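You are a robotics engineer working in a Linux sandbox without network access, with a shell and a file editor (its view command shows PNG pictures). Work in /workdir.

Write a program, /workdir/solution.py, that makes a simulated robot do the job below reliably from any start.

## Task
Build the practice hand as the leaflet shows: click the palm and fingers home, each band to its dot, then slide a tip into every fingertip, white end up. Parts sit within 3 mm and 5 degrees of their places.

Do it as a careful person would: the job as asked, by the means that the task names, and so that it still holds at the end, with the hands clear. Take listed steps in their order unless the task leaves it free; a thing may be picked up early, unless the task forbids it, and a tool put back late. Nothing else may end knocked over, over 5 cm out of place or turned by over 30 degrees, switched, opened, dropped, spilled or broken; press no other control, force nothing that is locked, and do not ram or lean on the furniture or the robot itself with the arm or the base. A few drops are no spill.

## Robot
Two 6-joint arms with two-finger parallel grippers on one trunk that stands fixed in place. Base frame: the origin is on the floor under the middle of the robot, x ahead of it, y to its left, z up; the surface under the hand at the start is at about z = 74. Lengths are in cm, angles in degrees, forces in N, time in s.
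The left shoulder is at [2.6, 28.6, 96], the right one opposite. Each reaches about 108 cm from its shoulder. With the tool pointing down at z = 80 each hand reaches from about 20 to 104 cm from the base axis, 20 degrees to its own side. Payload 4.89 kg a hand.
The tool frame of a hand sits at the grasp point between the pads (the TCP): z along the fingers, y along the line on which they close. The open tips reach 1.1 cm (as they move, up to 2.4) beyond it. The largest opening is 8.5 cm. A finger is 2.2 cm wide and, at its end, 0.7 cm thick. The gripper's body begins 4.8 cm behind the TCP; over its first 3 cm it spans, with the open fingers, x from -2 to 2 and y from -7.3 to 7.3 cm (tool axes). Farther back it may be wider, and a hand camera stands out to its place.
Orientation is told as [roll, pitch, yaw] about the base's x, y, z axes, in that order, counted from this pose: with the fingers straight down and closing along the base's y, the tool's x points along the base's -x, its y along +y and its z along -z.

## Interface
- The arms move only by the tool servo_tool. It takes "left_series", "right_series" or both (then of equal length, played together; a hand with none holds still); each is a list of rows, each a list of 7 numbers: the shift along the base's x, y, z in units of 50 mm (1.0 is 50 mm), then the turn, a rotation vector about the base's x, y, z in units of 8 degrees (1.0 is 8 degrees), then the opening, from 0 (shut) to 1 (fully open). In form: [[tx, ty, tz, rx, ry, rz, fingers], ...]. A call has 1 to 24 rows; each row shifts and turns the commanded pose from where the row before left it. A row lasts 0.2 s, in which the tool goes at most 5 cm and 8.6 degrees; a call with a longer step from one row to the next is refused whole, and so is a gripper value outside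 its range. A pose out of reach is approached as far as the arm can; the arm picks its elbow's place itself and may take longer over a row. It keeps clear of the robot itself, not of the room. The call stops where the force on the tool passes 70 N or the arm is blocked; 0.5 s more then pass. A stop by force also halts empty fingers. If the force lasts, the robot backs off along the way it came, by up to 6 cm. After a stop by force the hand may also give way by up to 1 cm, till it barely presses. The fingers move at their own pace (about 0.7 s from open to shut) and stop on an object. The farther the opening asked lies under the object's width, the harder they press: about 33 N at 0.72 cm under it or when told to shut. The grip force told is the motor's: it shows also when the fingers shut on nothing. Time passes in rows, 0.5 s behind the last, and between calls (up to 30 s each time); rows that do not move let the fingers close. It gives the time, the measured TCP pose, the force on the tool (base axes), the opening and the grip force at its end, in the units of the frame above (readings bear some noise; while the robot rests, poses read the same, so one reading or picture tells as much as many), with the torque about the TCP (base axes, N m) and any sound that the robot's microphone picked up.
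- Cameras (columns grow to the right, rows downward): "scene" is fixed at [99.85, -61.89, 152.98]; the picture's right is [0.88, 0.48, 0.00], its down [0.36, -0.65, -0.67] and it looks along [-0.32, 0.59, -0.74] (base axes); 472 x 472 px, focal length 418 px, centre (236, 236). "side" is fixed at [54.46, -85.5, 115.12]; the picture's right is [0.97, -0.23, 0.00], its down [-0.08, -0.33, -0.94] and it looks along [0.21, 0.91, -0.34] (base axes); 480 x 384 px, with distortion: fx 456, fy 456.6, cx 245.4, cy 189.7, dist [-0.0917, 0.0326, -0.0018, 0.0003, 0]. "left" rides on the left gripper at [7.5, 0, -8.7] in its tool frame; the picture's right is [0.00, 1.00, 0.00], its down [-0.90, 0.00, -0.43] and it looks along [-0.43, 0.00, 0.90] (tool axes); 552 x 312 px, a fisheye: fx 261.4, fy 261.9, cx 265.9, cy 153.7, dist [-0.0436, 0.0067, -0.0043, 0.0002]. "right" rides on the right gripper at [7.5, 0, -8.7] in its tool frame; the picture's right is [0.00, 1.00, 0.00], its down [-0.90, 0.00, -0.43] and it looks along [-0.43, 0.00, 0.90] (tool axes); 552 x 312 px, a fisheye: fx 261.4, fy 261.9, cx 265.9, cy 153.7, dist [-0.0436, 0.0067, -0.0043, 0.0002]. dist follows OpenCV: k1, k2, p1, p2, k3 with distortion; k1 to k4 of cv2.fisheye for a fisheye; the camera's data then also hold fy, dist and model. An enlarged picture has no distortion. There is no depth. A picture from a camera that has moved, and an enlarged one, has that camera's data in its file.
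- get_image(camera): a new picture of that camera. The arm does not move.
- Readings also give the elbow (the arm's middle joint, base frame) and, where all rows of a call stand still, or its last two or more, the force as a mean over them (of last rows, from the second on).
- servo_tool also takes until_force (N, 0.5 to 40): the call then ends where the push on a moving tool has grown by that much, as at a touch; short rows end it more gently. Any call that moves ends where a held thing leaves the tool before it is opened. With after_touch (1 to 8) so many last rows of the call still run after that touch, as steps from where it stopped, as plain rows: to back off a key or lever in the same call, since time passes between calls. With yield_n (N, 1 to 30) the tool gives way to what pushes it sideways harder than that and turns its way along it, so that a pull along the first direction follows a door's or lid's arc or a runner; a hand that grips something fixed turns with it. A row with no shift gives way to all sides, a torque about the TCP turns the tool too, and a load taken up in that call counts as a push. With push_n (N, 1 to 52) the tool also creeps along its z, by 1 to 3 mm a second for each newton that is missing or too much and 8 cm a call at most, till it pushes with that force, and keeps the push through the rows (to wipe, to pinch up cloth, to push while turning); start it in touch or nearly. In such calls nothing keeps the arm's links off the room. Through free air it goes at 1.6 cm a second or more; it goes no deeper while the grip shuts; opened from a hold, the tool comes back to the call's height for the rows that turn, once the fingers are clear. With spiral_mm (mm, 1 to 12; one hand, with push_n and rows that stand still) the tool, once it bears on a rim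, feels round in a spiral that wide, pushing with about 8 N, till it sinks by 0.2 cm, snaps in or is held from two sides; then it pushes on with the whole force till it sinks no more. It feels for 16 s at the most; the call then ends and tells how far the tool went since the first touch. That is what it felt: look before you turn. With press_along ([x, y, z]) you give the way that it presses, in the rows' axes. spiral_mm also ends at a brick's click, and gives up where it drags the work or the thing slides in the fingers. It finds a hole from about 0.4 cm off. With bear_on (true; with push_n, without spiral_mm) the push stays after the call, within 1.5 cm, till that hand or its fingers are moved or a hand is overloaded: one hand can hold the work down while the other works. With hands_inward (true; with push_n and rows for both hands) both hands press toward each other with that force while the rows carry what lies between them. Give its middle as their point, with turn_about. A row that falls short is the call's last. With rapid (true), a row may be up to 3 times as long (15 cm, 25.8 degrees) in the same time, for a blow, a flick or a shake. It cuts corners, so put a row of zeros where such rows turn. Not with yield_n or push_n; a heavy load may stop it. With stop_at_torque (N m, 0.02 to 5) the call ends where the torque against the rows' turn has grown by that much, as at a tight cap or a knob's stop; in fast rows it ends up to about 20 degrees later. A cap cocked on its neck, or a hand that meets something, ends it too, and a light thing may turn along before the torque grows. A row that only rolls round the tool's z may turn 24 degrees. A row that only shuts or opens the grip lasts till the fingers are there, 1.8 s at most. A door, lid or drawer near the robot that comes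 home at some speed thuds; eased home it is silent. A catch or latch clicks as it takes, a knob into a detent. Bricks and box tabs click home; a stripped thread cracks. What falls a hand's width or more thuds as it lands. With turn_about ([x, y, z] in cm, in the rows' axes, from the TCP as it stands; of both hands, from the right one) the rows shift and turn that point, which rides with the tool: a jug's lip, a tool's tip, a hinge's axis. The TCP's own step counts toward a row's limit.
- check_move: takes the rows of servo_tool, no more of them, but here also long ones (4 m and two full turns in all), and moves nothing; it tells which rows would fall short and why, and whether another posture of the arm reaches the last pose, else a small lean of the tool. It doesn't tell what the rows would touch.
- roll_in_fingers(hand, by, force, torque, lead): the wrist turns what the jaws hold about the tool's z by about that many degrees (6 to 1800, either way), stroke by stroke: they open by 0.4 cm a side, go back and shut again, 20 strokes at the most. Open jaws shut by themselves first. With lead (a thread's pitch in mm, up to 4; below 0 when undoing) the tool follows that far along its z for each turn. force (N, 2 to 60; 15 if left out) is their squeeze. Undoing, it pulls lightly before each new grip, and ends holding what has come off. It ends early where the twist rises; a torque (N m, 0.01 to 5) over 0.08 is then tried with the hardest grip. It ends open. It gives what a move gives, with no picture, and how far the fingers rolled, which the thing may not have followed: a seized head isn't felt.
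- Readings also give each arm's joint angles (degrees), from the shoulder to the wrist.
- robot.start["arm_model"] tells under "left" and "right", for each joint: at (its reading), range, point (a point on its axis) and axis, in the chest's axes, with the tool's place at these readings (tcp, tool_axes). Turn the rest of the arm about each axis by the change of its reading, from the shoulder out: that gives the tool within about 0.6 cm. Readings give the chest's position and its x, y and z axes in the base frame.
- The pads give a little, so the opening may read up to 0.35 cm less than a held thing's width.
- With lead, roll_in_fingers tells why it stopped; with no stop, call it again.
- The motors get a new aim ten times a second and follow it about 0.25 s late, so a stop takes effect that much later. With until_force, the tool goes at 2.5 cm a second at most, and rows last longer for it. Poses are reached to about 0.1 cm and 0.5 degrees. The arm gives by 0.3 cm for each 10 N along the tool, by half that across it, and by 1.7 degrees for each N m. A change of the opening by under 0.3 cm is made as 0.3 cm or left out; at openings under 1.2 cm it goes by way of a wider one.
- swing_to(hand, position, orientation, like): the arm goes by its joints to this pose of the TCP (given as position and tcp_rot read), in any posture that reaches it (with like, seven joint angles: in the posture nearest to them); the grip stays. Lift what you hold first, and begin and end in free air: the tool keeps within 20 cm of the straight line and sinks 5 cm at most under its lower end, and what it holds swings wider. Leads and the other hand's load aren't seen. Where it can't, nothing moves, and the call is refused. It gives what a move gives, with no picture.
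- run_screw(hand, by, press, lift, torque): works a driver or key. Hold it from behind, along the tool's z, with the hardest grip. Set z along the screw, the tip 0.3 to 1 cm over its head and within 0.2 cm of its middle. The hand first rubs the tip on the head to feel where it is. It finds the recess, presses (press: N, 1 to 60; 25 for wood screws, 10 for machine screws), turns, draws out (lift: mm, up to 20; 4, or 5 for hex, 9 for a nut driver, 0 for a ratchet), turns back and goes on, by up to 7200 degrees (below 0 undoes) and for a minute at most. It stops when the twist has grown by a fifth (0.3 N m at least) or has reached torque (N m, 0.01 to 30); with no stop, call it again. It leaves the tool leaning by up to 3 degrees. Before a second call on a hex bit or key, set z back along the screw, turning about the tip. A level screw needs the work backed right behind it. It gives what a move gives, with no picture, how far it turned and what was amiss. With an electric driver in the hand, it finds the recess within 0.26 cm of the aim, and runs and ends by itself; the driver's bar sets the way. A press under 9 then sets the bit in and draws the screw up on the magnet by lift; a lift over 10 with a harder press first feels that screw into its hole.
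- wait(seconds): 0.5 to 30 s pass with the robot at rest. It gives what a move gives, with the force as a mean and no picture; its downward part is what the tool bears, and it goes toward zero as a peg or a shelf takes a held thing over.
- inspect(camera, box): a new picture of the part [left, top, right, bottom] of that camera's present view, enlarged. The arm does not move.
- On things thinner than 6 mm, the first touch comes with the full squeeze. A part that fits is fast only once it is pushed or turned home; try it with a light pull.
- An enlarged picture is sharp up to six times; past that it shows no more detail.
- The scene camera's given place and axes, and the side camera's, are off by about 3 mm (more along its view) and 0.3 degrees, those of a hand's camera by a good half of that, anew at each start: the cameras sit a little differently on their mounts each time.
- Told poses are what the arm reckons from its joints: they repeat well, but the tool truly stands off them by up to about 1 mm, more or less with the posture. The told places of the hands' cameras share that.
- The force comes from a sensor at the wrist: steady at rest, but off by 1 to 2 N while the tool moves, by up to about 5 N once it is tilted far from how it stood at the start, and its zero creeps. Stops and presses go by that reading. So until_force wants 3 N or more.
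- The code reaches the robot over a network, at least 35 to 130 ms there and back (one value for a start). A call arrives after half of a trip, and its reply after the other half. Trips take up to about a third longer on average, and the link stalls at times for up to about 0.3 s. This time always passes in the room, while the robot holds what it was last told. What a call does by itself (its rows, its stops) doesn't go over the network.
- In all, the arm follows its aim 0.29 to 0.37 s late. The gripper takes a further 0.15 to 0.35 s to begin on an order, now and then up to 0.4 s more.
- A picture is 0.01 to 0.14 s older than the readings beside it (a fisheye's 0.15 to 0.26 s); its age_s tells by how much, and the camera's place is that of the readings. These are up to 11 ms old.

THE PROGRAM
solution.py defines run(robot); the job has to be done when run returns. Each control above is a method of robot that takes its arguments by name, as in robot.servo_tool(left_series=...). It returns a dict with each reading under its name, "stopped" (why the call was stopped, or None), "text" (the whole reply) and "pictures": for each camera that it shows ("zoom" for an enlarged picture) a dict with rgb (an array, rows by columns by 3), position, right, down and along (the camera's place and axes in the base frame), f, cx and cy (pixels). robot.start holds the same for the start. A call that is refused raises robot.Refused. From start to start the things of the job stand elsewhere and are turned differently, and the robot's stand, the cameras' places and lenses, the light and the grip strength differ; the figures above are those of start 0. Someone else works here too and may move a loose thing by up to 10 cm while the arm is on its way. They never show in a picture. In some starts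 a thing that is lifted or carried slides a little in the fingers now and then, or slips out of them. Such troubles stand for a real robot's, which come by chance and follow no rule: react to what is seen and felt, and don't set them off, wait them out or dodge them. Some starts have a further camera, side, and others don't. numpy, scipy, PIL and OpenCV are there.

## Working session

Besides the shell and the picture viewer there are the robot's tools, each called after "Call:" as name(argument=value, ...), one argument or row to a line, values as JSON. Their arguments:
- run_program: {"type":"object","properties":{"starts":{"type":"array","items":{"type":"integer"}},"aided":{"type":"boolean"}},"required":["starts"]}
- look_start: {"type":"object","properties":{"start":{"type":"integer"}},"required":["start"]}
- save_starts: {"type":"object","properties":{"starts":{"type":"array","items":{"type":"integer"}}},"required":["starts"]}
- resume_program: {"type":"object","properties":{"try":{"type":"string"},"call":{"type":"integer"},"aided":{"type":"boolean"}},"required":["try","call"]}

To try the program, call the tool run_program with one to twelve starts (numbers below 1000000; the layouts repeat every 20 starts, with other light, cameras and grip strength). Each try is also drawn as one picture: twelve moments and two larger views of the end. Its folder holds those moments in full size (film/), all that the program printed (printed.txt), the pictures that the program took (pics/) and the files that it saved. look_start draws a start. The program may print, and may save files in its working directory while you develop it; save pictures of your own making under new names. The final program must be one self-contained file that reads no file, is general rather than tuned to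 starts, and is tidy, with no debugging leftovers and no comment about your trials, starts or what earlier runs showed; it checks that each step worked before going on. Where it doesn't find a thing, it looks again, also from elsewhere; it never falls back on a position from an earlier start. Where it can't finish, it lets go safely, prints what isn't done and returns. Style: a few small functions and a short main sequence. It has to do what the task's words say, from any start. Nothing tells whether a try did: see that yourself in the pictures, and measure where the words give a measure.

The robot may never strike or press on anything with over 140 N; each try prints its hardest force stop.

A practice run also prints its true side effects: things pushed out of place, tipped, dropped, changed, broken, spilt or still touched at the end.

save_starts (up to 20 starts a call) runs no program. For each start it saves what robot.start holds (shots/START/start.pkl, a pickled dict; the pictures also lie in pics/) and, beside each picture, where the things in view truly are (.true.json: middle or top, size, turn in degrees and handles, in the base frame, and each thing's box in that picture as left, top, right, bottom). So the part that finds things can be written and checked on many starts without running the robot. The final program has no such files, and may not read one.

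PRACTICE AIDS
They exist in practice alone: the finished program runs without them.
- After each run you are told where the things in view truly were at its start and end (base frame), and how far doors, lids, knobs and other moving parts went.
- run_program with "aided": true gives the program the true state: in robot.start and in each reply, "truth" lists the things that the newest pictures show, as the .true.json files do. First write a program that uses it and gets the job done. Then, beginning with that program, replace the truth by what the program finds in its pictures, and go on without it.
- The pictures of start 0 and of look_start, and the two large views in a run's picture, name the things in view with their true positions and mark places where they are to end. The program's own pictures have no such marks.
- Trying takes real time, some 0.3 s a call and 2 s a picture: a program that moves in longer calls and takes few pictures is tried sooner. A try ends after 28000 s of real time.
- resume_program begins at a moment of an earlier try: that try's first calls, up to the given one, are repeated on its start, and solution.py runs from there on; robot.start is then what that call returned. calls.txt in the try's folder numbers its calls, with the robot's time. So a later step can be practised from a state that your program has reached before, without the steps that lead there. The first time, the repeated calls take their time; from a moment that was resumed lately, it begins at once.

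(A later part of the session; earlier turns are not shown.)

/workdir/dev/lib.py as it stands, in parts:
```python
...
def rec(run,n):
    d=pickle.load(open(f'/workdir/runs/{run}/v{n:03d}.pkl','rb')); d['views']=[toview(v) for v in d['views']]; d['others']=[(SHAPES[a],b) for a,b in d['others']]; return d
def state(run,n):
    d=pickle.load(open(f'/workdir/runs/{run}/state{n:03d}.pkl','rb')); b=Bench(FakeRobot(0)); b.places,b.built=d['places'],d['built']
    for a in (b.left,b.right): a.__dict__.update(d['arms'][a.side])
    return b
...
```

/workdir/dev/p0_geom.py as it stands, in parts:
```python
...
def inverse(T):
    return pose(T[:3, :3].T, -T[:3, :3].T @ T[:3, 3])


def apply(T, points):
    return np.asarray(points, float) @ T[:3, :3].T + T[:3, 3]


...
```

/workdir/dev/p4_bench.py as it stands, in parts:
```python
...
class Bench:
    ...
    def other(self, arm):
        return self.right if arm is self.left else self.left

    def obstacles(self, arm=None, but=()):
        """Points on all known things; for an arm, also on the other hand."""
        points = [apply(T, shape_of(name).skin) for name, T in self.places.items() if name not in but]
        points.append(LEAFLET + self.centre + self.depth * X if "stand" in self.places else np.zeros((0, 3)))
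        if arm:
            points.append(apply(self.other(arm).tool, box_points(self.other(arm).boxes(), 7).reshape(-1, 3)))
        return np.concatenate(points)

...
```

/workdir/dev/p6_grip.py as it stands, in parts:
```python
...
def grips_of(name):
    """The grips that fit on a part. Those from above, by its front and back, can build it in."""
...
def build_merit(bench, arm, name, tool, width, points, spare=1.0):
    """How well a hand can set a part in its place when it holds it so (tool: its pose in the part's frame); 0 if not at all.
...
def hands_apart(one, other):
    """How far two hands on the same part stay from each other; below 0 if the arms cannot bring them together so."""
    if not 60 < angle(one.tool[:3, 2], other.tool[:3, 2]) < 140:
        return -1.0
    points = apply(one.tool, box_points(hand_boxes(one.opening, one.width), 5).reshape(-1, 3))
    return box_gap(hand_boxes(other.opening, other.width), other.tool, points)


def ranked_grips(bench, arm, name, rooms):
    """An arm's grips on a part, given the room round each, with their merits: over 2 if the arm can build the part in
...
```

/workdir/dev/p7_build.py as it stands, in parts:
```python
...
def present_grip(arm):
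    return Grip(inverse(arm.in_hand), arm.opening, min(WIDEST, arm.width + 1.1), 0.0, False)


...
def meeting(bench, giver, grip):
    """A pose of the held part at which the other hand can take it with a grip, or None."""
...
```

```bash
cd /workdir/runs; f(){ sed -n "/===== $2/,/===== $3/p" 035_start$1/log.txt | cut -c1-$4; }; echo 154; f 154 thumb index 150 | grep -v "sideways\|creep" | head -24; echo 122; f 122 thumb index 150 | grep -v "sideways\|creep" | head -22; echo 145;  f 145 thumb index 150 | head -14
```

```text
154
===== thumb
[35] pick/examine merit 0.86 moved [-0.    0.03  0.03] [ 0.31  1.46 -0.06] []
  t364 pick/take left 2 {} went [-0.03  0.17  0.33] at [47.83 52.18 76.13] F [-3.5  4.5 12.4] open 4.87 37.3 
[39] hand_over/take/settle merit 0.84 moved [-0.19  0.03  0.04] [ 0.42 -0.15 -0.68] [4.84]
[40] hand_over/take/settle merit 0.84 moved [-0.19  0.23 -0.15] [-5.55 -0.13 -0.74] [4.84]
  t426 hand_over/take right 2 {} went [0.06 0.04 0.12] at [55.08  3.56 92.05] F [-4.7  2.1  1.7] open 1.91 40.3 
[44] hand_over/take/settle merit 0.85 moved [ 0.12  0.04 -0.01] [ 0.92  0.55 -1.18] [1.33]
[45] hand_over/take/settle merit 0.85 moved [-0.   -0.05  0.08] [ 0.91  0.55 -1.18] [1.33]
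  t461 hand_over/take left 2 {} went [-0.01  0.01  0.06] at [49.41  5.56 82.72] F [-0.5  3.1 -0.1] open 6.0 41.3 
[49] hand_over/take/settle merit 0.30 moved [ 0.07 -0.15  0.18] [ 0.49 -0.48 -1.5 ] [4.84]
[50] hand_over/take/settle merit 0.89 moved [ 0.05 -0.08 -0.02] [-3.   -1.56 -0.65] [4.84]
  t519 hand_over/take right 2 {} went [-0.02  0.08 -0.04] at [52.33  3.06 87.01] F [-8.5 -3.8 -1.9] open 2.03 40.7 
[54] hand_over/take/settle merit 0.69 moved [0.08 0.29 0.05] [ 0.48 -3.42 -3.23] [1.36]
[55] hand_over/take/settle merit 0.68 moved [0.06 0.12 0.04] [ 0.51 -3.19 -2.92] [1.36]
  t561 hand_over/take left 2 {} went [0. 0. 0.] at [55.51  6.61 93.04] F [ 1.9  1.7 -0.5] open 1.39 41.2 
thumb: no hand gets a good grip on it
[58] recover/follow_stand merit 0.64 moved [-0.01 -0.01 -0.  ] [ 0.    0.   -0.12] []
[59] pick/examine merit 0.00 moved [ 0.02  0.08 -0.15] [-19.89   0.35  90.65] []
[60] pick/examine merit 0.80 moved [ 0.35  0.11 -0.43] [ 0.06 -0.69 -7.9 ] []
  t639 pick/take left 2 {} went [0. 0. 0.] at [48.94 17.14 76.86] F [-0.7  0.1 -0.3] open 1.36 40.6 
[64] hand_over/take/settle merit 0.81 moved [-0.05  0.07 -0.08] [-0.11  1.57 -1.89] [1.36]
[65] hand_over/take/settle merit 0.81 moved [-0.05 -0.02 -0.  ] [-0.1   1.57 -1.89] [1.36]
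  t676 hand_over/take right 2 {} went [-0.01 -0.02  0.01] at [55.27  2.55 92.78] F [-4.2 -1.6 -1.4] open 1.33 40.3 
[70] insert/measure/settle merit 0.77 moved [0.05 0.05 0.03] [-0.21  0.    0.44] [1.33]
122
===== thumb
[35] pick/examine merit 0.31 moved [0.02 0.05 0.04] [-0.34 61.71  0.14] []
[36] pick/examine merit 0.04 moved [ 0.23 -0.1   0.15] [-0.89  0.57 -0.56] []
[37] pick/examine merit 0.85 moved [0.16 0.15 0.3 ] [  3.91 -64.55  -2.99] []
  t369 pick/take left 2 {} went [0.11 0.06 0.43] at [47.16 39.27 77.03] F [ 0.   0.1 11.9] open 4.88 34.1 
[41] hand_over/take/settle merit 0.88 moved [ 0.   -0.11  0.1 ] [ 1.24 -0.55  0.33] [4.84]
[42] hand_over/take/settle merit 0.88 moved [ 0.   -0.01  0.02] [-1.76 -0.54  0.33] [4.84]
  t420 hand_over/take right 2 {} went [-0.03 -0.1  -0.09] at [43.66  3.36 83.27] F [ 1.1 -5.5 -1.6] open 1.92 37.5 
[46] hand_over/take/settle merit 0.85 moved [-0.01  0.06  0.02] [-0.14 -0.73  0.52] [1.36]
[47] hand_over/take/settle merit 0.85 moved [-0.01 -0.11  0.02] [-0.14 -0.73  0.52] [1.36]
  t461 hand_over/take left 2 {} went [ 0.02 -0.01  0.03] at [50.26  6.63 87.82] F [ 0.  -1.5  0.9] open 1.52 37.7 
[50] hand_over/check_hold/settle merit 0.45 moved [-0.11 -0.18 -0.18] [ 0.25 -0.91  1.75] [1.36]
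[51] hand_over/check_hold/settle merit 0.63 moved [ 0.05  0.07 -0.01] [0.68 1.62 0.8 ] [1.36]
[53] hand_over/take/settle merit 0.35 moved [ 0.09  0.02 -0.  ] [ 1.85  1.27 -2.02] [1.36]
[54] hand_over/take/settle merit 0.75 moved [-0.04  0.02 -0.03] [ 2.38 -1.07 -2.94] [1.36]
  t503 hand_over/take right 2 {} went [-0.01 -0.02  0.  ] at [50.47  2.63 82.25] F [ 0.7 -0.9 -1.4] open 1.44 37.7 
[58] hand_over/take/settle merit 0.86 moved [ 0.01  0.01 -0.02] [-0.46 -2.69 -2.7 ] [1.36]
[59] hand_over/take/settle merit 0.86 moved [ 0.01  0.01 -0.02] [-0.45 -2.71 -2.7 ] [1.36]
  t533 hand_over/take left 2 {} went [ 0.    0.04 -0.03] at [50.03  6.59 87.96] F [-0.7  1.7 -0.3] open 1.68 38.3 
thumb: no hand gets a good grip on it
[62] recover/follow_stand merit 0.70 moved [ 0.04  0.01 -0.  ] [-0.   -0.    0.02] []
[63] pick/examine merit 0.86 moved [-0.17 -0.13 -0.03] [-0.07 -0.1  12.87] []
145
===== thumb
[35] pick/examine merit 0.83 moved [-0.02  0.01  0.01] [-0.16  1.27 -0.03] []
[36] pick/take/sideways merit 0.82 moved [ 0.   -0.02 -0.04] [-0. -0.  0.] []
  t361 pick/take/creep left 12 {'until_force': 5} went [-0.05 -0.11 -3.63] at [58.76 32.05 76.96] F [ 0.1 -0.6  0.4] open 3.48 0.0 
  t362 pick/take left 2 {} went [-0.01  0.    0.  ] at [58.75 32.05 76.96] F [-0.2 -0.3  0.4] open 0.0 28.1 
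thumb: the jaws missed it
[37] recover/follow_stand merit 0.71 moved [ 0.01  0.02 -0.01] [ 0.   -0.    0.03] []
[38] pick/examine merit 0.00 moved [ 0.09 -0.11  0.03] [  69.05 -133.5     0.68] []
[39] pick/examine merit 0.90 moved [ 0.34  0.1  -0.45] [17.67 28.64 -6.11] []
[40] pick/take/sideways merit 0.88 moved [ 0.04 -0.03  0.08] [-0.  0.  0.] []
  t419 pick/take/creep left 12 {'until_force': 5} went [-0.32  0.12 -3.49] at [57.43 38.22 77.05] F [ 0.9 -0.3  1. ] open 3.48 0.0 
  t420 pick/take left 2 {} went [ 0.1  -0.01  0.04] at [57.53 38.21 77.09] F [0.2 0.  0.5] open 1.35 35.0 
[41] pick/check_hold/sideways merit 0.85 moved [-0.07 -0.02  0.02] [ 0. -0. -0.] [1.35]
[42] hand_over/check_hold/sideways merit 0.79 moved [-0.08  0.04 -0.05] [-0.  0.  0.] [1.35]
```

```bash
cd /workdir/runs; f(){ sed -n "/===== $2/,/===== $3/p" 035_start$1/log.txt | cut -c1-$4; }; echo 122; f 122 little tip 175 | grep -v "measure/sideways" | awk '!/settle/||!s{print} {s=/settle/&&!s}' | head -60; echo 157; f 157 ring little 175 | grep -v "measure/sideways" | head -14
```

```text
122
===== little
[130] pick/examine merit 0.32 moved [ 0.01 -0.2   0.05] [0.24 2.21 0.47] []
[131] pick/examine merit 0.16 moved [ 0.   -0.24 -0.01] [0.48 2.83 0.18] []
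[132] pick/examine merit 0.01 moved [ 0.22 -0.07  0.02] [ 1.59 -0.84 -0.12] []
[133] pick/examine merit 0.23 moved [-0.08 -0.14  1.52] [114.79 -17.5   31.66] []
[134] pick/examine merit 0.74 moved [0.25 0.52 0.35] [-11.96  20.59  59.26] []
[135] pick/take/sideways merit 0.67 moved [-0.    0.   -0.05] [ 0. -0.  0.] []
  t889 pick/take/creep left 12 {'until_force': 5} went [-0.01  0.01 -3.5 ] at [50.39 38.75 81.51] F [ 0.  -0.1  0.2] open 3.08 0.1 
  t891 pick/take left 2 {} went [ 0.   -0.01  0.03] at [50.39 38.74 81.54] F [-0.5 -0.5  1. ] open 1.12 38.0 
[136] pick/check_hold/sideways merit 0.53 moved [ 0.04 -0.04  0.04] [ 0. -0. -0.] [1.12]
[139] insert/measure/settle merit 0.69 moved [-0.1  0.  -0. ] [ 0.59 -0.52 -6.5 ] [1.12]
  t922 insert/creep left 21 {'until_force': 4} went [ 6.07  0.02 -0.66] at [58.43  5.34 94.73] F [-0.2 -0.1 -0.4] open 1.64 38.2 
[143] insert/measure/settle merit 0.70 moved [-0.04  0.05 -0.01] [-1.16  0.28 -9.49] [1.64]
  t937 insert left 61 {'until_force': 4} went [ 0.    0.02 -0.68] at [58.43  5.36 94.06] F [-0.3  0.6  1.1] open 1.64 37.8 stopped in row 6 (left hand): FORCE's line, as far a
  t940 insert/push left 8 {'push_n': 10, 'press_along': [0, 0, -1]} went [-0.01  0.01 -0.05] at [58.42  5.37 94.01] F [-1.7  1.7 11.3] open 1.64 37.9 
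  t942 insert left 1 {} went [0.01 0.   0.01] at [58.43  5.29 94.36] F [-0.2  0.  -0.6] open 1.64 37.8 
[147] insert/measure/settle merit 0.67 moved [ 0.03  0.   -0.03] [0.27 0.22 8.13] [1.64]
  t955 insert left 53 {'until_force': 4} went [-0.01  0.05 -0.24] at [58.42  5.34 94.12] F [-0.8 -0.5  0.1] open 1.64 37.4 stopped in row 22 (left hand): FORCE's line, as far 
  t958 insert/push left 8 {'push_n': 10, 'press_along': [0, 0, -1]} went [-0.05  0.   -0.1 ] at [58.37  5.34 94.02] F [-4.9 -0.2 10.2] open 1.64 37.5 
  t960 insert left 1 {} went [-0.01 -0.01 -0.01] at [58.49  5.33 94.41] F [ 0.3  0.  -0.8] open 1.64 37.8 
[151] insert/measure/settle merit 0.70 moved [-0.01 -0.02  0.02] [ 0.1   0.01 -1.69] [1.64]
  t966 insert left 22 {'until_force': 4} went [-0.18  0.06 -0.38] at [58.31  5.39 94.04] F [-0.3 -0.1  1. ] open 1.64 38.2 stopped in row 16 (left hand): FORCE's line, as far 
  t969 insert/push left 8 {'push_n': 10, 'press_along': [0, 0, -1]} went [-0.01 -0.03 -0.04] at [58.3   5.36 94.  ] F [-1.7  0.7  8.9] open 1.64 37.1 
  t971 insert left 1 {} went [0. 0. 0.] at [58.32  5.38 94.38] F [ 0.3 -0.2 -0.5] open 1.64 37.6 
little: it does not go in
[153] recover/follow_stand merit 0.74 moved [ 0.02  0.02 -0.  ] [ 0.   -0.    0.03] [1.64]
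[156] insert/measure/settle merit 0.69 moved [ 0.02 -0.02 -0.01] [1.01 0.46 2.92] [1.64]
  t1023 insert/creep left 21 {'until_force': 4} went [ 6.08  0.02 -0.65] at [58.41  5.36 94.74] F [0.6 0.  0. ] open 1.64 37.9 
[160] insert/measure/settle merit 0.68 moved [-0.02  0.03  0.04] [-0.83 -0.54 -1.43] [1.64]
  t1038 insert left 60 {'until_force': 4} went [ 0.03  0.04 -0.68] at [58.44  5.39 94.07] F [0.  0.6 0.7] open 1.64 37.9 stopped in row 5 (left hand): FORCE's line, as far alo
  t1041 insert/push left 8 {'push_n': 10, 'press_along': [0, 0, -1]} went [ 0.    0.02 -0.04] at [58.44  5.41 94.03] F [-1.3  1.3  8.9] open 1.64 37.3 
  t1043 insert left 1 {} went [0.01 0.   0.01] at [58.42  5.41 94.35] F [ 0.8  0.  -0.1] open 1.64 38.0 
[164] insert/measure/settle merit 0.70 moved [-0.   -0.   -0.02] [ -0.67  -0.1  -12.  ] [1.64]
  t1061 insert left 73 {'until_force': 4} went [ 0.06  0.   -0.28] at [58.48  5.41 94.07] F [1.4 0.  1.1] open 1.64 37.4 stopped in row 18 (left hand): FORCE's line, as far al
  t1063 insert/push left 8 {'push_n': 10, 'press_along': [0, 0, -1]} went [-0.03 -0.01 -0.06] at [58.45  5.4  94.01] F [1.5 1.5 8.9] open 1.64 37.2 
  t1066 insert left 1 {} went [0.02 0.01 0.  ] at [58.43  5.42 94.36] F [ 0.5  0.1 -0.3] open 1.64 38.0 
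[168] insert/measure/settle merit 0.71 moved [ 0.01  0.01 -0.01] [ 0.61  0.13 -3.92] [1.64]
  t1074 insert left 30 {'until_force': 4} went [ 0.05  0.02 -0.3 ] at [58.48  5.44 94.06] F [ 0.8 -0.1  0.5] open 1.64 37.8 stopped in row 24 (left hand): FORCE's line, as far
  t1076 insert/push left 8 {'push_n': 10, 'press_along': [0, 0, -1]} went [-0.03  0.03 -0.05] at [58.45  5.47 94.01] F [1.4 1.4 8.6] open 1.64 37.8 
  t1078 insert left 1 {} went [-0.01 -0.02 -0.04] at [58.44  5.43 94.41] F [-0.2  0.3 -0.5] open 1.64 37.4 
little: it does not go in
[170] recover/follow_stand merit 0.75 moved [0.01 0.02 0.  ] [0.   0.   0.04] [1.64]
[173] insert/measure/settle merit 0.79 moved [-0.01  0.01  0.01] [-0.07 -0.11 -8.43] [1.64]
little: it has slid too far in the jaws
  t1143 recover/put_down/creep left 41 {'until_force': 4} went [-0.03  0.   -3.9 ] at [45.15  8.88 80.53] F [ 0.4 -0.2  1. ] open 1.64 37.7 stopped in row 22 (left hand): FORC
[175] recover/follow_stand merit 0.69 moved [0.05 0.   0.  ] [ 0.   -0.   -0.09] []
[176] pick/examine merit 0.89 moved [ 0.02 -0.13 -0.01] [  0.07   0.9  158.62] []
[177] pick/take/sideways merit 0.94 moved [-0.04  0.02 -0.05] [-0.  0.  0.] []
  t1197 pick/take/creep right 12 {'until_force': 5} went [ 0.03  0.03 -3.63] at [45.69  8.55 80.41] F [ 0.3  0.6 -0.5] open 3.24 0.0 
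  t1199 pick/take right 2 {} went [0.   0.01 0.03] at [45.69  8.56 80.44] F [0.8 1.1 1. ] open 1.12 38.1 
[178] pick/check_hold/sideways merit 0.79 moved [-0.    0.1  -0.11] [-0.  0.  0.] [1.12]
[181] insert/measure/settle merit 0.90 moved [-0.03  0.01 -0.02] [0.56 0.4  0.15] [1.12]
  t1218 insert/creep right 21 {'until_force': 4} went [ 6.08  0.02 -0.63] at [58.3   5.43 94.68] F [-0.5  0.5 -0.2] open 1.64 37.9 
[185] insert/measure/settle merit 0.92 moved [ 0.01 -0.    0.04] [-0.5   0.1  -0.09] [1.64]
  t1224 insert right 17 {'until_force': 4} went [ 0.02 -0.01 -0.85] at [58.31  5.42 93.84] F [-0.7  0.4  0.8] open 1.64 37.7 stopped in row 11 (right hand): FORCE's line, as f
  t1226 insert/push right 8 {'push_n': 10, 'press_along': [0, 0, -1]} went [ 0.   -0.01 -1.08] at [58.31  5.41 92.76] F [-2.6 -0.7  9.8] open 1.64 37.7 
  t1228 click_home/push right 8 {'push_n': 24, 'press_along': [0, 0, -1]} went [-0.05 -0.05 -0.09] at [58.26  5.36 92.67] F [-5.2 -3.5 24. ] open 1.64 38.2 heard: snap
[187] check_built/sideways merit 0.61 moved [ 0.03 -0.05  0.12] [-0.  0.  0.] []
[188] check_built/sideways merit 0.83 moved [0.05 0.01 0.08] [-0.  0.  0.] []
[189] check_built merit 0.86 moved [ 0.04 -0.05 -0.  ] [-0.29 -0.34  0.23] []
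157
===== ring
[77] pick/examine merit 0.84 moved [-0.02  0.   -0.03] [-0.08  0.19  0.01] []
[78] pick/take/sideways merit 0.86 moved [ 0.   -0.   -0.02] [-0.  0.  0.] []
  t581 pick/take/creep left 12 {'until_force': 5} went [ 0.03  0.   -3.5 ] at [55.59 47.11 83.03] F [-0.4  0.4  0.1] open 3.11 0.0 
  t582 pick/take left 2 {} went [0.   0.   0.03] at [55.59 47.11 83.06] F [0.3 0.2 0.1] open 1.12 39.8 
[79] pick/check_hold/sideways merit 0.80 moved [-0.04  0.04 -0.02] [-0.  0.  0.] [1.12]
[82] insert/measure/settle merit 0.84 moved [-0.05 -0.05  0.05] [-0.04 -0.25  0.8 ] [1.12]
[83] insert/measure/settle merit 0.84 moved [-0.05 -0.05  0.05] [-0.04 -0.25  0.8 ] [1.12]
  t603 insert/creep left 21 {'until_force': 4} went [ 4.55 -0.04 -0.45] at [61.87  7.68 96.5 ] F [-0.3  0.5 -0.3] open 1.12 39.7 stopped in row 18 (left hand): FORCE's line, a
ring: it does not go in
[84] recover/follow_stand merit 0.73 moved [0.02 0.02 0.  ] [ 0.    0.   -0.01] [1.12]
[87] insert/measure/settle merit 0.06 moved [0.   0.02 0.03] [ 0.    0.38 -2.99] [1.12]
[88] insert/measure/settle merit 0.85 moved [-0.    0.02 -0.04] [ 0.33 -0.14  0.06] [1.12]
  t652 insert/creep left 20 {'until_force': 4} went [ 5.91 -0.05 -0.4 ] at [63.29  7.62 97.57] F [-0.4  0.3 -0.2] open 1.68 39.3 
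```

```bash
cd /workdir/dev; ls ../runs/035_start154/state* ../runs/035_start122/state*; cat > t_x.py <<'EOF'
from t_h import *
def desc(g):
    c=apply(g.tool,[0,0,1.5]); return f'w{g.width:.1f} b{int(g.builds)} at{c.round(1)} z{g.tool[:3,2].round(1)} y{g.tool[:3,1].round(1)}'
for run,st,L in (('035_start154',57,((39,'left'),(44,'right'),(50,'left'),(54,'right'))),('035_start122',61,((41,'left'),(46,'right'),(54,'left'),(58,'right')))):
  b=state(run,st); b.places.pop('thumb',None)
  for n,side in L:
    d=rec(run,n); a=getattr(b,side); tk=b.other(a); tk.holds=None; a.tool,a.opening=d['tools'][side]; a.holds='thumb'; a.in_hand=inverse(a.tool)@d['T']; a.width=7.17 if a.opening>3 else 2.08
    held=present_grip(a); print(run,n,side,desc(held), 'can build',build_merit(b,a,'thumb',held.tool,a.width,b.obstacles(),0))
    G=grips_of('thumb'); ap=[hands_apart(held,x) for x in G]
    print('   builds:',[(round(x,2),round(build_merit(b,tk,'thumb',g.tool,g.width,b.obstacles()),2)) for x,g in zip(ap,G) if g.builds and x>0.1][:12])
    for m,g in ranked_grips(b,tk,'thumb',[x-.1 for x in ap])[:2]: print('   ',round(m,2),desc(g),meeting(b,a,g) is not None)
EOF
python t_x.py
```

```text
../runs/035_start122/state061.pkl
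../runs/035_start122/state152.pkl
../runs/035_start122/state169.pkl
../runs/035_start122/state174.pkl
../runs/035_start122/state225.pkl
../runs/035_start154/state057.pkl
035_start154 39 left w4.8 b0 at[-0.5  0.1  2.3] z[-0.5  0.9  0. ] y[-0. -0.  1.] can build 0.0
   builds: []
    0.94 w2.1 b0 at[0.  0.1 1.2] z[-0.2 -1.   0. ] y[ 1.  -0.2  0. ] True
    0.94 w2.1 b0 at[0.1 0.1 1.2] z[-0.6 -0.8  0. ] y[ 0.8 -0.6  0. ] True
035_start154 44 right w1.3 b0 at[-0.2 -0.   2.4] z[1. 0. 0.] y[-0.  1.  0.] can build 0.0
   builds: []
    0.5 w7.2 b0 at[0.  0.7 2.2] z[0. 1. 0.] y[-0. -0.  1.] True
    0.5 w7.2 b0 at[0.  0.7 2.2] z[0. 1. 0.] y[ 0.  0. -1.] True
035_start154 50 left w4.8 b0 at[0.1 0.1 2.2] z[-0.  1. -0.] y[-0.  0.  1.] can build 0.0
   builds: []
    0.99 w2.1 b0 at[-0.1  0.1  1.2] z[ 0.8 -0.6  0. ] y[-0.6 -0.8  0. ] True
    0.99 w2.1 b0 at[-0.1  0.1  1.2] z[ 0.8 -0.6  0. ] y[0.6 0.8 0. ] True
035_start154 54 right w1.4 b0 at[0.2 0.2 1. ] z[-0.6 -0.8 -0. ] y[ 0.8 -0.6 -0. ] can build 0.0
   builds: [(0.46, np.float64(0.4)), (0.46, np.float64(0.7)), (0.46, np.float64(0.4)), (0.46, np.float64(0.7)), (0.47, 0.0), (0.47, 0.0), (0.47, 0.0), (0.47, 0.0), (0.46, np.float64(0.58)), (0.46, np.float64(0.88)), (0.46, np.float64(0.58)), (0.46, np.float64(0.88))]
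    3.22 w2.0 b1 at[0.  0.3 3.9] z[ 0.  0. -1.] y[ 1. -0.  0.] True
    3.21 w2.0 b1 at[0.  0.3 3.4] z[ 0.  0. -1.] y[ 1. -0.  0.] True
035_start122 41 left w4.8 b0 at[-0.2  0.4  2.3] z[ 0.5  0.9 -0. ] y[0. 0. 1.] can build 0.0
   builds: []
    0.95 w2.1 b0 at[-0.   0.1  1.2] z[ 0.2 -1.   0. ] y[1.  0.2 0. ] True
    0.95 w2.1 b0 at[-0.   0.1  1.2] z[ 0.2 -1.   0. ] y[-1.  -0.2  0. ] True
035_start122 46 right w1.4 b0 at[ 0.2 -0.   1.1] z[-0.9  0.5  0. ] y[-0.5 -0.9 -0. ] can build 0.0
   builds: [(0.36, np.float64(0.4)), (0.36, np.float64(0.7)), (0.36, np.float64(0.4)), (0.36, np.float64(0.7)), (0.37, 0.0), (0.37, 0.0), (0.37, 0.0), (0.37, 0.0), (0.36, np.float64(0.58)), (0.36, np.float64(0.88)), (0.36, np.float64(0.58)), (0.36, np.float64(0.88))]
    3.22 w2.0 b1 at[0.  0.3 3.9] z[ 0.  0. -1.] y[ 1. -0.  0.] True
    3.15 w2.0 b1 at[0.  0.3 3.9] z[ 0.  0. -1.] y[ 1. -0.  0.] True
035_start122 54 left w1.4 b0 at[0.  0.2 3.8] z[-0. -0. -1.] y[ 1.  0. -0.] can build 0.7467916797516728
   builds: []
    1.3 w2.1 b0 at[-0.1  0.   1.2] z[1. 0. 0.] y[0. 1. 0.] True
    1.3 w2.1 b0 at[-0.1  0.   1.2] z[1. 0. 0.] y[-0. -1.  0.] True
035_start122 58 right w1.4 b0 at[-0.1 -0.   1.2] z[1.  0.1 0. ] y[-0.1  1.   0. ] can build 0.0
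   builds: [(0.26, np.float64(0.4)), (0.26, np.float64(0.7)), (0.26, np.float64(0.4)), (0.26, np.float64(0.7)), (0.26, 0.0), (0.26, 0.0), (0.26, 0.0), (0.26, 0.0), (0.26, np.float64(0.58)), (0.26, np.float64(0.88)), (0.26, np.float64(0.58)), (0.26, np.float64(0.88))]
    3.22 w2.0 b1 at[0.  0.3 3.9] z[ 0.  0. -1.] y[ 1. -0.  0.] True
    3.15 w2.0 b1 at[0.  0.3 3.9] z[ 0.  0. -1.] y[ 1. -0.  0.] True
```

```bash
cd /workdir/dev && ls && cat mk.sh && wc -l p*.py && cat p7_build.py
```

```text
b1.py
b2.py
b3.py
b4.py
b5.py
b6.py
base0.py
board6.pkl
c_stat.py
cal6.pkl
dbg.py
drop.py
e1.py
e2.py
e3.py
e4.py
ed.py
eye4L.pkl
fitdev.py
ids.py
kin_t.py
lib.py
m_board.py
m_finger.py
m_palm.py
m_palm2.py
m_palm3.py
m_palm4.py
m_stand.py
m_tip.py
mk.sh
mkres.py
mont.py
p0_geom.py
p1_shape.py
p2_view.py
p2b_parts.py
p2c_find.py
p3_arm.py
p4_bench.py
p5_look.py
p6_grip.py
p7_build.py
palm6.pkl
palmT4.pkl
palmfit.pkl
pd.py
places20.pkl
shapefit.py
show.sh
t_b.py
t_c.py
t_cal.py
t_f.py
t_find.py
t_g.py
t_h.py
t_l.py
t_l2.py
t_m.py
t_o.py
t_o2.py
t_p.py
t_palm.py
t_q.py
t_r.py
t_s.py
t_w.py
t_w2.py
t_w3.py
t_x.py
thumbfit.pkl
util.py
x.py
#!/bin/sh
cd /workdir/dev; cat p0_geom.py p1_shape.py p2_view.py p2c_find.py p2b_parts.py p3_arm.py p4_bench.py p5_look.py p6_grip.py p7_build.py "$@" > ../solution.py; python -m py_compile ../solution.py
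   70 p0_geom.py
  114 p1_shape.py
  201 p2_view.py
   79 p2b_parts.py
   25 p2c_find.py
  189 p3_arm.py
  122 p4_bench.py
  225 p5_look.py
  163 p6_grip.py
  397 p7_build.py
    1 pd.py
 1586 total


# ---------------------------------------------------------------- picking up and handing over


def creep(arm, target, force, step=0.3):
    """Go straight to a pose in short rows; tells whether the hand met something on the way."""
    return bool(arm.move(target, step, until_force=force))


def part_view(bench, arm, name, T):
    shape = shape_of(name)
    return bench.view(arm, apply(T, shape.middle), 2 * shape.radius + 2)


def sideways(shape, T, view, others):
    """How far across a view's line of sight a thing at about pose T really stands, and the merit of that."""
    line = unit(apply(T, shape.middle) - view.pose[:3, 3])
    steps = np.mgrid[-0.3:0.31:0.06, -0.3:0.31:0.06].reshape(2, -1).T @ view.pose[:3, :2].T
    scores = colour_match(shape, T, [view], others, steps) - 0.2 * np.linalg.norm(steps, axis=1)
    starts = [T, shift(steps[scores.argmax()]) @ T, fit(shape, T, [view], (0.4, 0.3), (0.1, 0.01), others)[0]]
    seen, merit = recognise(shape, starts, [view], others, spread=(0.1, 0.01), coarse=())
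    step = gap(T, seen)[0]
    return step - (step @ line) * line, merit


def flat_in_jaws(arm, view):
    """The pose in the hand of a plate that is held by its faces: midway between the dark pads in the hand's own view."""
    lattice = np.mgrid[1.1:1.2, -0.9:0.9:0.005, 0.5:2.1:0.2].T[:, :, 0]
    pixels = view.project(apply(arm.tool, lattice)).astype(np.float32)
    slope = np.gradient(cv2.remap(cv2.GaussianBlur(view.image, (0, 0), 1), pixels, None, cv2.INTER_CUBIC).mean((0, 2)))
    apart = round((arm.opening + 0.26) / 0.005)
    y = lattice[0, (np.minimum(slope[:-apart], 0) * np.maximum(slope[apart:], 0)).argmin() + apart // 2, 1]
    normal, up = np.sign(arm.in_hand[1, 0]) * Y, unit(arm.in_hand[:3, 2] * [1, 0, 1])
    return pose(np.array([normal, np.cross(up, normal), up]).T, [arm.in_hand[0, 3], y, arm.in_hand[2, 3]])


def slipped_poses(arm, shape, views, others):
    """The likeliest poses of a held part that has slid in the jaws or swung there, mostly as its weight turns it."""
    lever = apply(arm.tool @ arm.in_hand, shape.middle) - apply(arm.tool, 1.5 * Z)
    sense = np.copysign(1, np.cross(lever, -Z) @ arm.tool[:3, 1])
    slides, tries = np.mgrid[-1.2:1.21:0.12, 0:1, -1.2:1.7:0.12].reshape(3, -1).T, []
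    for swing in sense * np.arange(-24, 61, 3):
        T, shifts = arm.tool @ shift(1.5 * Z) @ turn(Y, swing) @ shift(-1.5 * Z) @ arm.in_hand, slides @ arm.tool[:3, :3].T
        scores = np.mean([edge_match(shape, T, view, others, shifts) for view in views], 0)
        scores = scores * colour_match(shape, T, views, others, shifts) ** 0.5 - 0.04 * np.linalg.norm(slides, axis=1)
        tries.append((scores.max() - 0.0007 * abs(swing), shift(shifts[scores.argmax()]) @ T))
    return best_of(tries, 3)


def settle(arm, views, others):
    """Note how the held part sits in the jaws; the hand's own view comes first."""
    shape, spread, twists = arm.load(), (0.2, 0.2, 0.2, 2.0, 2.0, 5.0), (0, -7, 7) if arm.holds in FINGERS else (0,)
    if arm.width < 0.5:
        arm.in_hand, views, spread = flat_in_jaws(arm, views[0]), views[1:], (0.003, 0.2, 0.2, 2.0, 0.02, 0.02)
    T, merit = recognise(shape, [arm.tool @ arm.in_hand], views, others, twists, spread, coarse=())
    slid, slid_merit = recognise(shape, slipped_poses(arm, shape, views, others), views, others, twists, spread, coarse=())
    if max(merit, slid_merit) < 0.4:
        raise Trouble("it does not sit in the jaws as it should")
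    arm.in_hand = inverse(arm.tool) @ (slid if slid_merit > merit + 0.015 else T)


def check_hold(bench, arm):
    """Make sure that a hand still holds its part and, unless its camera sees that edge-on, how."""
    arm.rest()
    if arm.is_empty():
        raise Trouble("it has slipped out")
    if arm.width > 0.5:
        T = arm.tool @ arm.in_hand
        view, others = part_view(bench, arm, arm.holds, T), nearby(bench, arm.holds, T)
        step, merit = sideways(arm.load(), T, view, others)
        if merit < 0.35 or size(step) > 0.4:
            settle(arm, [view], others)


def present_grip(arm):
    return Grip(inverse(arm.in_hand), arm.opening, min(WIDEST, arm.width + 1.1), 0.0, False)


def take(bench, arm, name, grip, T):
    """Bring a hand to a part at about pose T, look once more, and shut the jaws on it."""
    arm.set_grip(grip.opening)
    bench.go(arm, T @ grip.tool @ shift(0, 0, -STANDOFF))
    arm.rest()
    giver, shape, view = bench.other(arm), shape_of(name), part_view(bench, arm, name, T)
    if giver.holds:
        settle(giver, [part_view(bench, giver, name, T), view], nearby(bench, name, T))
        shape, T = giver.load(), giver.tool @ giver.in_hand
        if hands_apart(present_grip(giver), grip) < -0.1:
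            raise Trouble("it has shifted in the jaws")
    step, merit = sideways(shape, T, view, nearby(bench, name, T))
    if merit < 0.4 and not giver.holds:
        raise Trouble("it is no longer where it was")
    T = shift(step * (merit > 0.3)) @ T
    target = T @ grip.tool
    arm.move(target @ shift(0, 0, 1.5 - STANDOFF), 1.0)
    creep(arm, target, 5)
    arrived = size(gap(arm.tool, target)[0]) < 0.45
    if arrived:
        arm.set_grip(grip.width - 0.27 if name in TIPS and grip.width > 1 else 0)  # a hard squeeze on its edges flicks a tip away
    if not arrived or not (grip.width + arm.grip) / 2 < arm.opening < grip.width + 0.5:
        arm.set_grip(grip.opening)
        arm.move(target @ shift(0, 0, -STANDOFF), 1.0)
        raise Trouble("the jaws missed it" if arrived else "something is in the way of the jaws")
    arm.holds, arm.in_hand, arm.width = name, inverse(arm.tool) @ T, grip.width


def let_go(arm, back=STANDOFF):
    arm.set_grip(min(WIDEST, arm.width + 1.1))
    arm.holds = None
    arm.move(arm.tool @ shift(0, 0, -back), 1.0)


def shove(bench, name):
    """Move a part that no grip fits on away from what is round it."""
    arm, T, step = next(shoves(bench, name), [None] * 3)
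    if arm is None:
        raise Trouble("no grip fits on it, and there is no room to shove it")
    bench.park(bench.other(arm))
    arm.set_grip(0)
    bench.go(arm, shift(0, 0, 3) @ T)
    touched = creep(arm, shift(0, 0, -0.4 * (name in TIPS)) @ T, 3, 0.15)
    if name in TIPS:
        arm.play([arm.row()] * 3 + [arm.row(step / 20)] * 20, push_n=3, press_along=[0, 0, -1])
    elif not touched:
        creep(arm, shift(step) @ T, 6)
    bench.places[name] = shift(step * 0.7) @ bench.places[name]
    arm.move(shift(3 * Z - 0.3 * unit(step)) @ arm.tool, 1.0)


def pick(bench, name):
    """Find a part and lift it; gives the arm that holds it."""
    for _ in range(3):
        find(bench, name)
        _, arm, grip = best_pick(bench, name)
        if arm:
            break
        shove(bench, name)
    else:
        raise Trouble("no grip fits on it")
    bench.park(bench.other(arm))
    T = bench.places[name]
    racked = name in TIPS and seat_of(bench, name, T) is not None
    take(bench, arm, name, grip, T)
    del bench.places[name]
    arm.move(shift(0, 0, 4) @ arm.tool, 0.7)
    check_hold(bench, arm)
    if racked and sideways(SHAPES["right board"], bench.places["right board"], bench.view(arm, T[:3, 3], 14), ())[1] < 0.35:
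        creep(arm, shift(0, 0, -4) @ arm.tool, 4)
        let_go(arm)
        raise Trouble("its board comes up with it")
    return arm


def meeting(bench, giver, grip):
    """A pose of the held part at which the other hand can take it with a grip, or None."""
    taker, held = bench.other(giver), inverse(giver.in_hand)
    one, two = held[:3, 2], grip.tool[:3, 2]
    across, up = giver.outward * unit(two - one), -unit(one + two)
    level = pose(np.array([np.cross(across, up), across, up]), 0) @ shift(-(held[:3, 3] + grip.tool[:3, 3]) / 2)
    points = bench.obstacles()
    choices = itertools.product((8, 11, 14), (0, 7), (9, 13, 18, 24), (0, 25, -25), (0, -20))
    for before, aside, height, yaw, pitch in sorted(choices, key=lambda c: np.abs(c) @ [2, 0.5, 1, 0.3, 0.3]):
        T = shift(bench.centre[0] - before, bench.centre[1] / 2 - aside, TABLE + height) @ turn(Z, yaw) @ turn(Y, pitch) @ level
        hands = [(giver, giver.boxes(), T @ held),
                 *((taker, hand_boxes(grip.opening), T @ grip.tool @ shift(0, 0, -back)) for back in (0, STANDOFF))]
        if (all(bench.room(boxes, tool, points) > BERTH and bench.reaches(arm, tool) for arm, boxes, tool in hands)
                and bench.apart(giver, T @ held, T @ grip.tool)):
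            return T
    return None


def hand_over(bench, giver):
    """Let the other hand take the part with a more useful grip; gives that arm."""
    taker, name = bench.other(giver), giver.holds
    held = present_grip(giver)
    for _, grip in ranked_grips(bench, taker, name, [hands_apart(held, g) - 0.1 for g in grips_of(name)])[:60]:
        T = meeting(bench, giver, grip)
        if T is not None:
            break
    else:
        put_down(bench, giver)
        raise Trouble("the other hand cannot take it")
    bench.park(taker)
    bench.go(giver, T @ held.tool)
    check_hold(bench, giver)
    take(bench, taker, name, grip, giver.tool @ giver.in_hand)
    let_go(giver, STANDOFF + 2)
    check_hold(bench, taker)
    return taker


def put_down(bench, arm):
    """Lay the held part on a free spot before the stand, coming from so high that it may hang any way."""
    points, boxes, height = bench.obstacles(arm), arm.boxes(), 2 * shape_of(arm.holds).radius + 3
    spots = [shift(bench.centre + [x, y, height]) @ turn(Z, yaw) @ DOWN
             for x in (-13, -10) for y in (0, 6, -6, 12, -12) for yaw in (0, 90, -90)]
    spots = [(box_gap(boxes, shift(0, 0, 4 - height) @ T, points), T) for T in spots if bench.reaches(arm, T)]
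    for T in best_of(spots, 1):
        bench.go(arm, T)
    creep(arm, shift(0, 0, TABLE + 2.4 - arm.tool[2, 3]) @ arm.tool, 4, 0.2)
    bench.places[arm.holds] = arm.tool @ arm.in_hand
    let_go(arm)


# ---------------------------------------------------------------- building in


def joint_views(bench, arm, name, shape, T, point, width):
    """This hand's and the other's picture of a part at about pose T, each set right by what takes the part."""
    base = goal_of(bench, name)[1]
    views = [bench.view(a, point, width) for a in (arm, bench.other(arm))]
    others, merits = nearby(bench, base, bench.places[base]) + [(shape, T)], []
    for view in views:
        step, merit = sideways(shape_of(base), bench.places[base], view, others)
        view.pose = shift(-step * (merit > 0.4)) @ view.pose
        merits.append(merit)
    if max(merits) < 0.45:
        raise Trouble(f"the {base} is not where it was")
    return views


def measure(bench, arm, point, width):
    """See with both hands' cameras how the held part stands to its place."""
    arm.rest()
    if arm.is_empty():
        raise Trouble("it has slipped out")
    T = arm.tool @ arm.in_hand
    settle(arm, joint_views(bench, arm, arm.holds, arm.load(), T, point, width), nearby(bench, arm.holds, T))


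def push(arm, force, **options):
    arm.play([arm.row()] * 8, push_n=force, press_along=[0, 0, -1], **options)


def sink(arm, level, force):
    """Push the held part on down, past whatever catches lightly; tells whether the hand gets to a level."""
    while True:
        before = arm.tool[2, 3]
        push(arm, force)
        left = arm.tool[2, 3] - level
        if left < 0.35 or before - arm.tool[2, 3] < 0.15:
            return left < 0.35


def can_build(bench, arm):
    return build_merit(bench, arm, arm.holds, inverse(arm.in_hand), arm.width, bench.obstacles(), spare=0) > 0


def is_home(T, goal):
    return size(gap(T, goal)[0]) < 0.22 and angle(T[:3, 2], goal[:3, 2]) < 4


def insert(bench, arm, attempt):
    """Bring the held part before its place, line it up and push it in."""
    name, observer, arm.heard = arm.holds, bench.other(arm), ""
    (goal, base, depth), mouth = goal_of(bench, name), mouth_of(bench, name)
    width = 14 if base == "stand" else 9 if base == "palm" else 7

    def tool_at(ahead, height):
        return goal @ shift(-ahead, 0, height) @ inverse(arm.in_hand)

    bench.park(observer)
    bench.go(arm, tool_at(AHEAD, depth + 1.5))
    if not bench.aim(observer, mouth, 34, (-(45, 25, 65)[attempt % 3] * observer.outward, 65), nearby(bench, name, goal)):
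        raise Trouble("the other hand cannot watch")
    measure(bench, arm, mouth + goal[:3, :3] @ [-AHEAD / 2, 0, 2], width + 8)
    if not can_build(bench, arm):
        raise Trouble("it has slid too far in the jaws")
    arm.move(tool_at(AHEAD, depth + 1.2), 0.5)
    bed = 0.15 * (name in TIPS)  # a tip comes down just off the nail bed and then slides along it
    blocked = creep(arm, tool_at(bed, depth + 0.7), 4)
    for lean in () if blocked else (0.3, 0.6, 0.9):
        measure(bench, arm, mouth, width)
        over, home = tool_at(-lean * bed, depth + 0.25), tool_at(-0.2 * bed, 0)
        arm.follow(arm.line(arm.tool, over, 0.1) + arm.line(over, home, 0.15), until_force=4)
        if sink(arm, home[2, 3], 10 if name in RUBBER else 5):
            return
        arm.move(shift(0, 0, max(0.4, gap(arm.tool, tool_at(0, depth + 0.7))[0][2])) @ arm.tool, 0.4)
        arm.move(shift(-bed * goal[:3, 0]) @ arm.tool)
    arm.move(shift(0.5 * Z - AHEAD * goal[:3, 0]) @ arm.tool, 0.7)
    raise Trouble("it does not go in")


def click_home(bench, arm):
    """Push a rubber part that sits in its place till it snaps: in the grip, and failing that from above."""
    name, goal = arm.holds, goal_of(bench, arm.holds)[0]
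    for force in (24, 30):
        if "snap" not in arm.heard:
            push(arm, force)
    top = apply(goal, shape_of(name).corners)[:, 2].max()
    upright = shift(*goal[:2, 3], top + pad_reach(0)) @ turn(Z, heading(arm.tool[:3, 1]) - 90) @ DOWN
    let_go(arm)
    if "snap" not in arm.heard:
        bench.go(arm, shift(0, 0, 2) @ upright)
        arm.set_grip(0)
        creep(arm, shift(0, 0, -0.3) @ upright, 4, 0.15)
        push(arm, 38)
        arm.move(shift(0, 0, 4) @ upright, 1.0)


def check_built(bench, name, arm):
    """Look at a part that has been let go in its place; if it is not home, note it as loose."""
    shape, goal, mouth = shape_of(name), goal_of(bench, name)[0], mouth_of(bench, name)
    others = nearby(bench, name, goal)
    for wish in (None, 10, 70):
        if wish:
            bench.aim(bench.other(arm), mouth, 34, (wish * arm.outward, 65), others)
        arm.rest()
        views = joint_views(bench, arm, name, shape, goal, mouth + Z, 14 if name in ("cuff", "palm") else 9)
        T, merit = recognise(shape, [goal @ shift(0, 0, z) for z in (0, 0.4, 0.8)], views, others, spread=(0.2, 2.0), coarse=())
        if merit > 0.45 and is_home(T, goal) or "snap" in arm.heard:
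            bench.places[name], bench.built[name] = goal, goal_of(bench, name)[1]
            return
    if merit > 0.45:
        bench.places[name] = T
    raise Trouble("it has not stayed in its place")


# ---------------------------------------------------------------- the job


def recover(bench, regrip):
    """After a mishap: see what the hands still hold and where the stand is. With regrip, a held part is put down."""
    for arm in (bench.left, bench.right):
        if arm.holds:
            arm.rest()
            if arm.is_empty():
                arm.holds = None
            elif regrip:
                put_down(bench, arm)
    free, busy = (bench.right, bench.left) if bench.left.holds else (bench.left, bench.right)
    bench.park(free)
    bench.park(busy)
    follow_stand(bench, free)


def next_tip(bench):
    """The tip to take next: one that needs no handing over, and of those the farthest to the right."""
    loose = [name for name in TIPS if name not in bench.built]
    known = sorted((name for name in loose if name in bench.places), key=lambda name: bench.places[name][1, 3])
    return next((name for name in known if best_pick(bench, name)[0] > 1.5), (known or loose)[0])


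def fetch(bench, name):
    """Get a part into a hand that can build it in; gives that arm."""
    arm = next((arm for arm in (bench.left, bench.right) if arm.holds), None) or pick(bench, name)
    for _ in range(4):
        if can_build(bench, arm):
            return arm
        arm = hand_over(bench, arm)
    put_down(bench, arm)
    raise Trouble("no hand gets a good grip on it")


def install(bench, name):
    """Put a part in its place, starting afresh after each mishap."""
    for attempt in range(15):
        try:
            if attempt:
                recover(bench, regrip=attempt % 3 == 0 and name not in TIPS)
            arm = fetch(bench, name)
            insert(bench, arm, attempt)
            if name in RUBBER:
                click_home(bench, arm)
            else:
                let_go(arm)
            return check_built(bench, name, arm)
        except Trouble as trouble:
            print(f"{name}: {trouble}")
    raise Trouble(f"the {name} could not be put in")


def stand_clear(bench):
    """Let go of what a hand may still hold, and take both hands away."""
    for arm in sorted((bench.left, bench.right), key=lambda arm: bool(arm.holds)):
        try:
            if arm.holds:
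                put_down(bench, arm)
            bench.park(arm)
        except Trouble as trouble:
            print(trouble)


def run(robot):
    bench = Bench(robot)
    try:
        find_stand(bench)
        survey(bench, 1, ["palm", "cuff", *FINGERS])
        survey(bench, -1, TIPS)
        for name in ("cuff", "palm", *FINGERS):
            install(bench, name)
        for _ in TIPS:
            install(bench, next_tip(bench))
    except Trouble as trouble:
        print(f"{trouble}; not done:", ", ".join(name for name in PARTS if name not in bench.built))
    stand_clear(bench)
```

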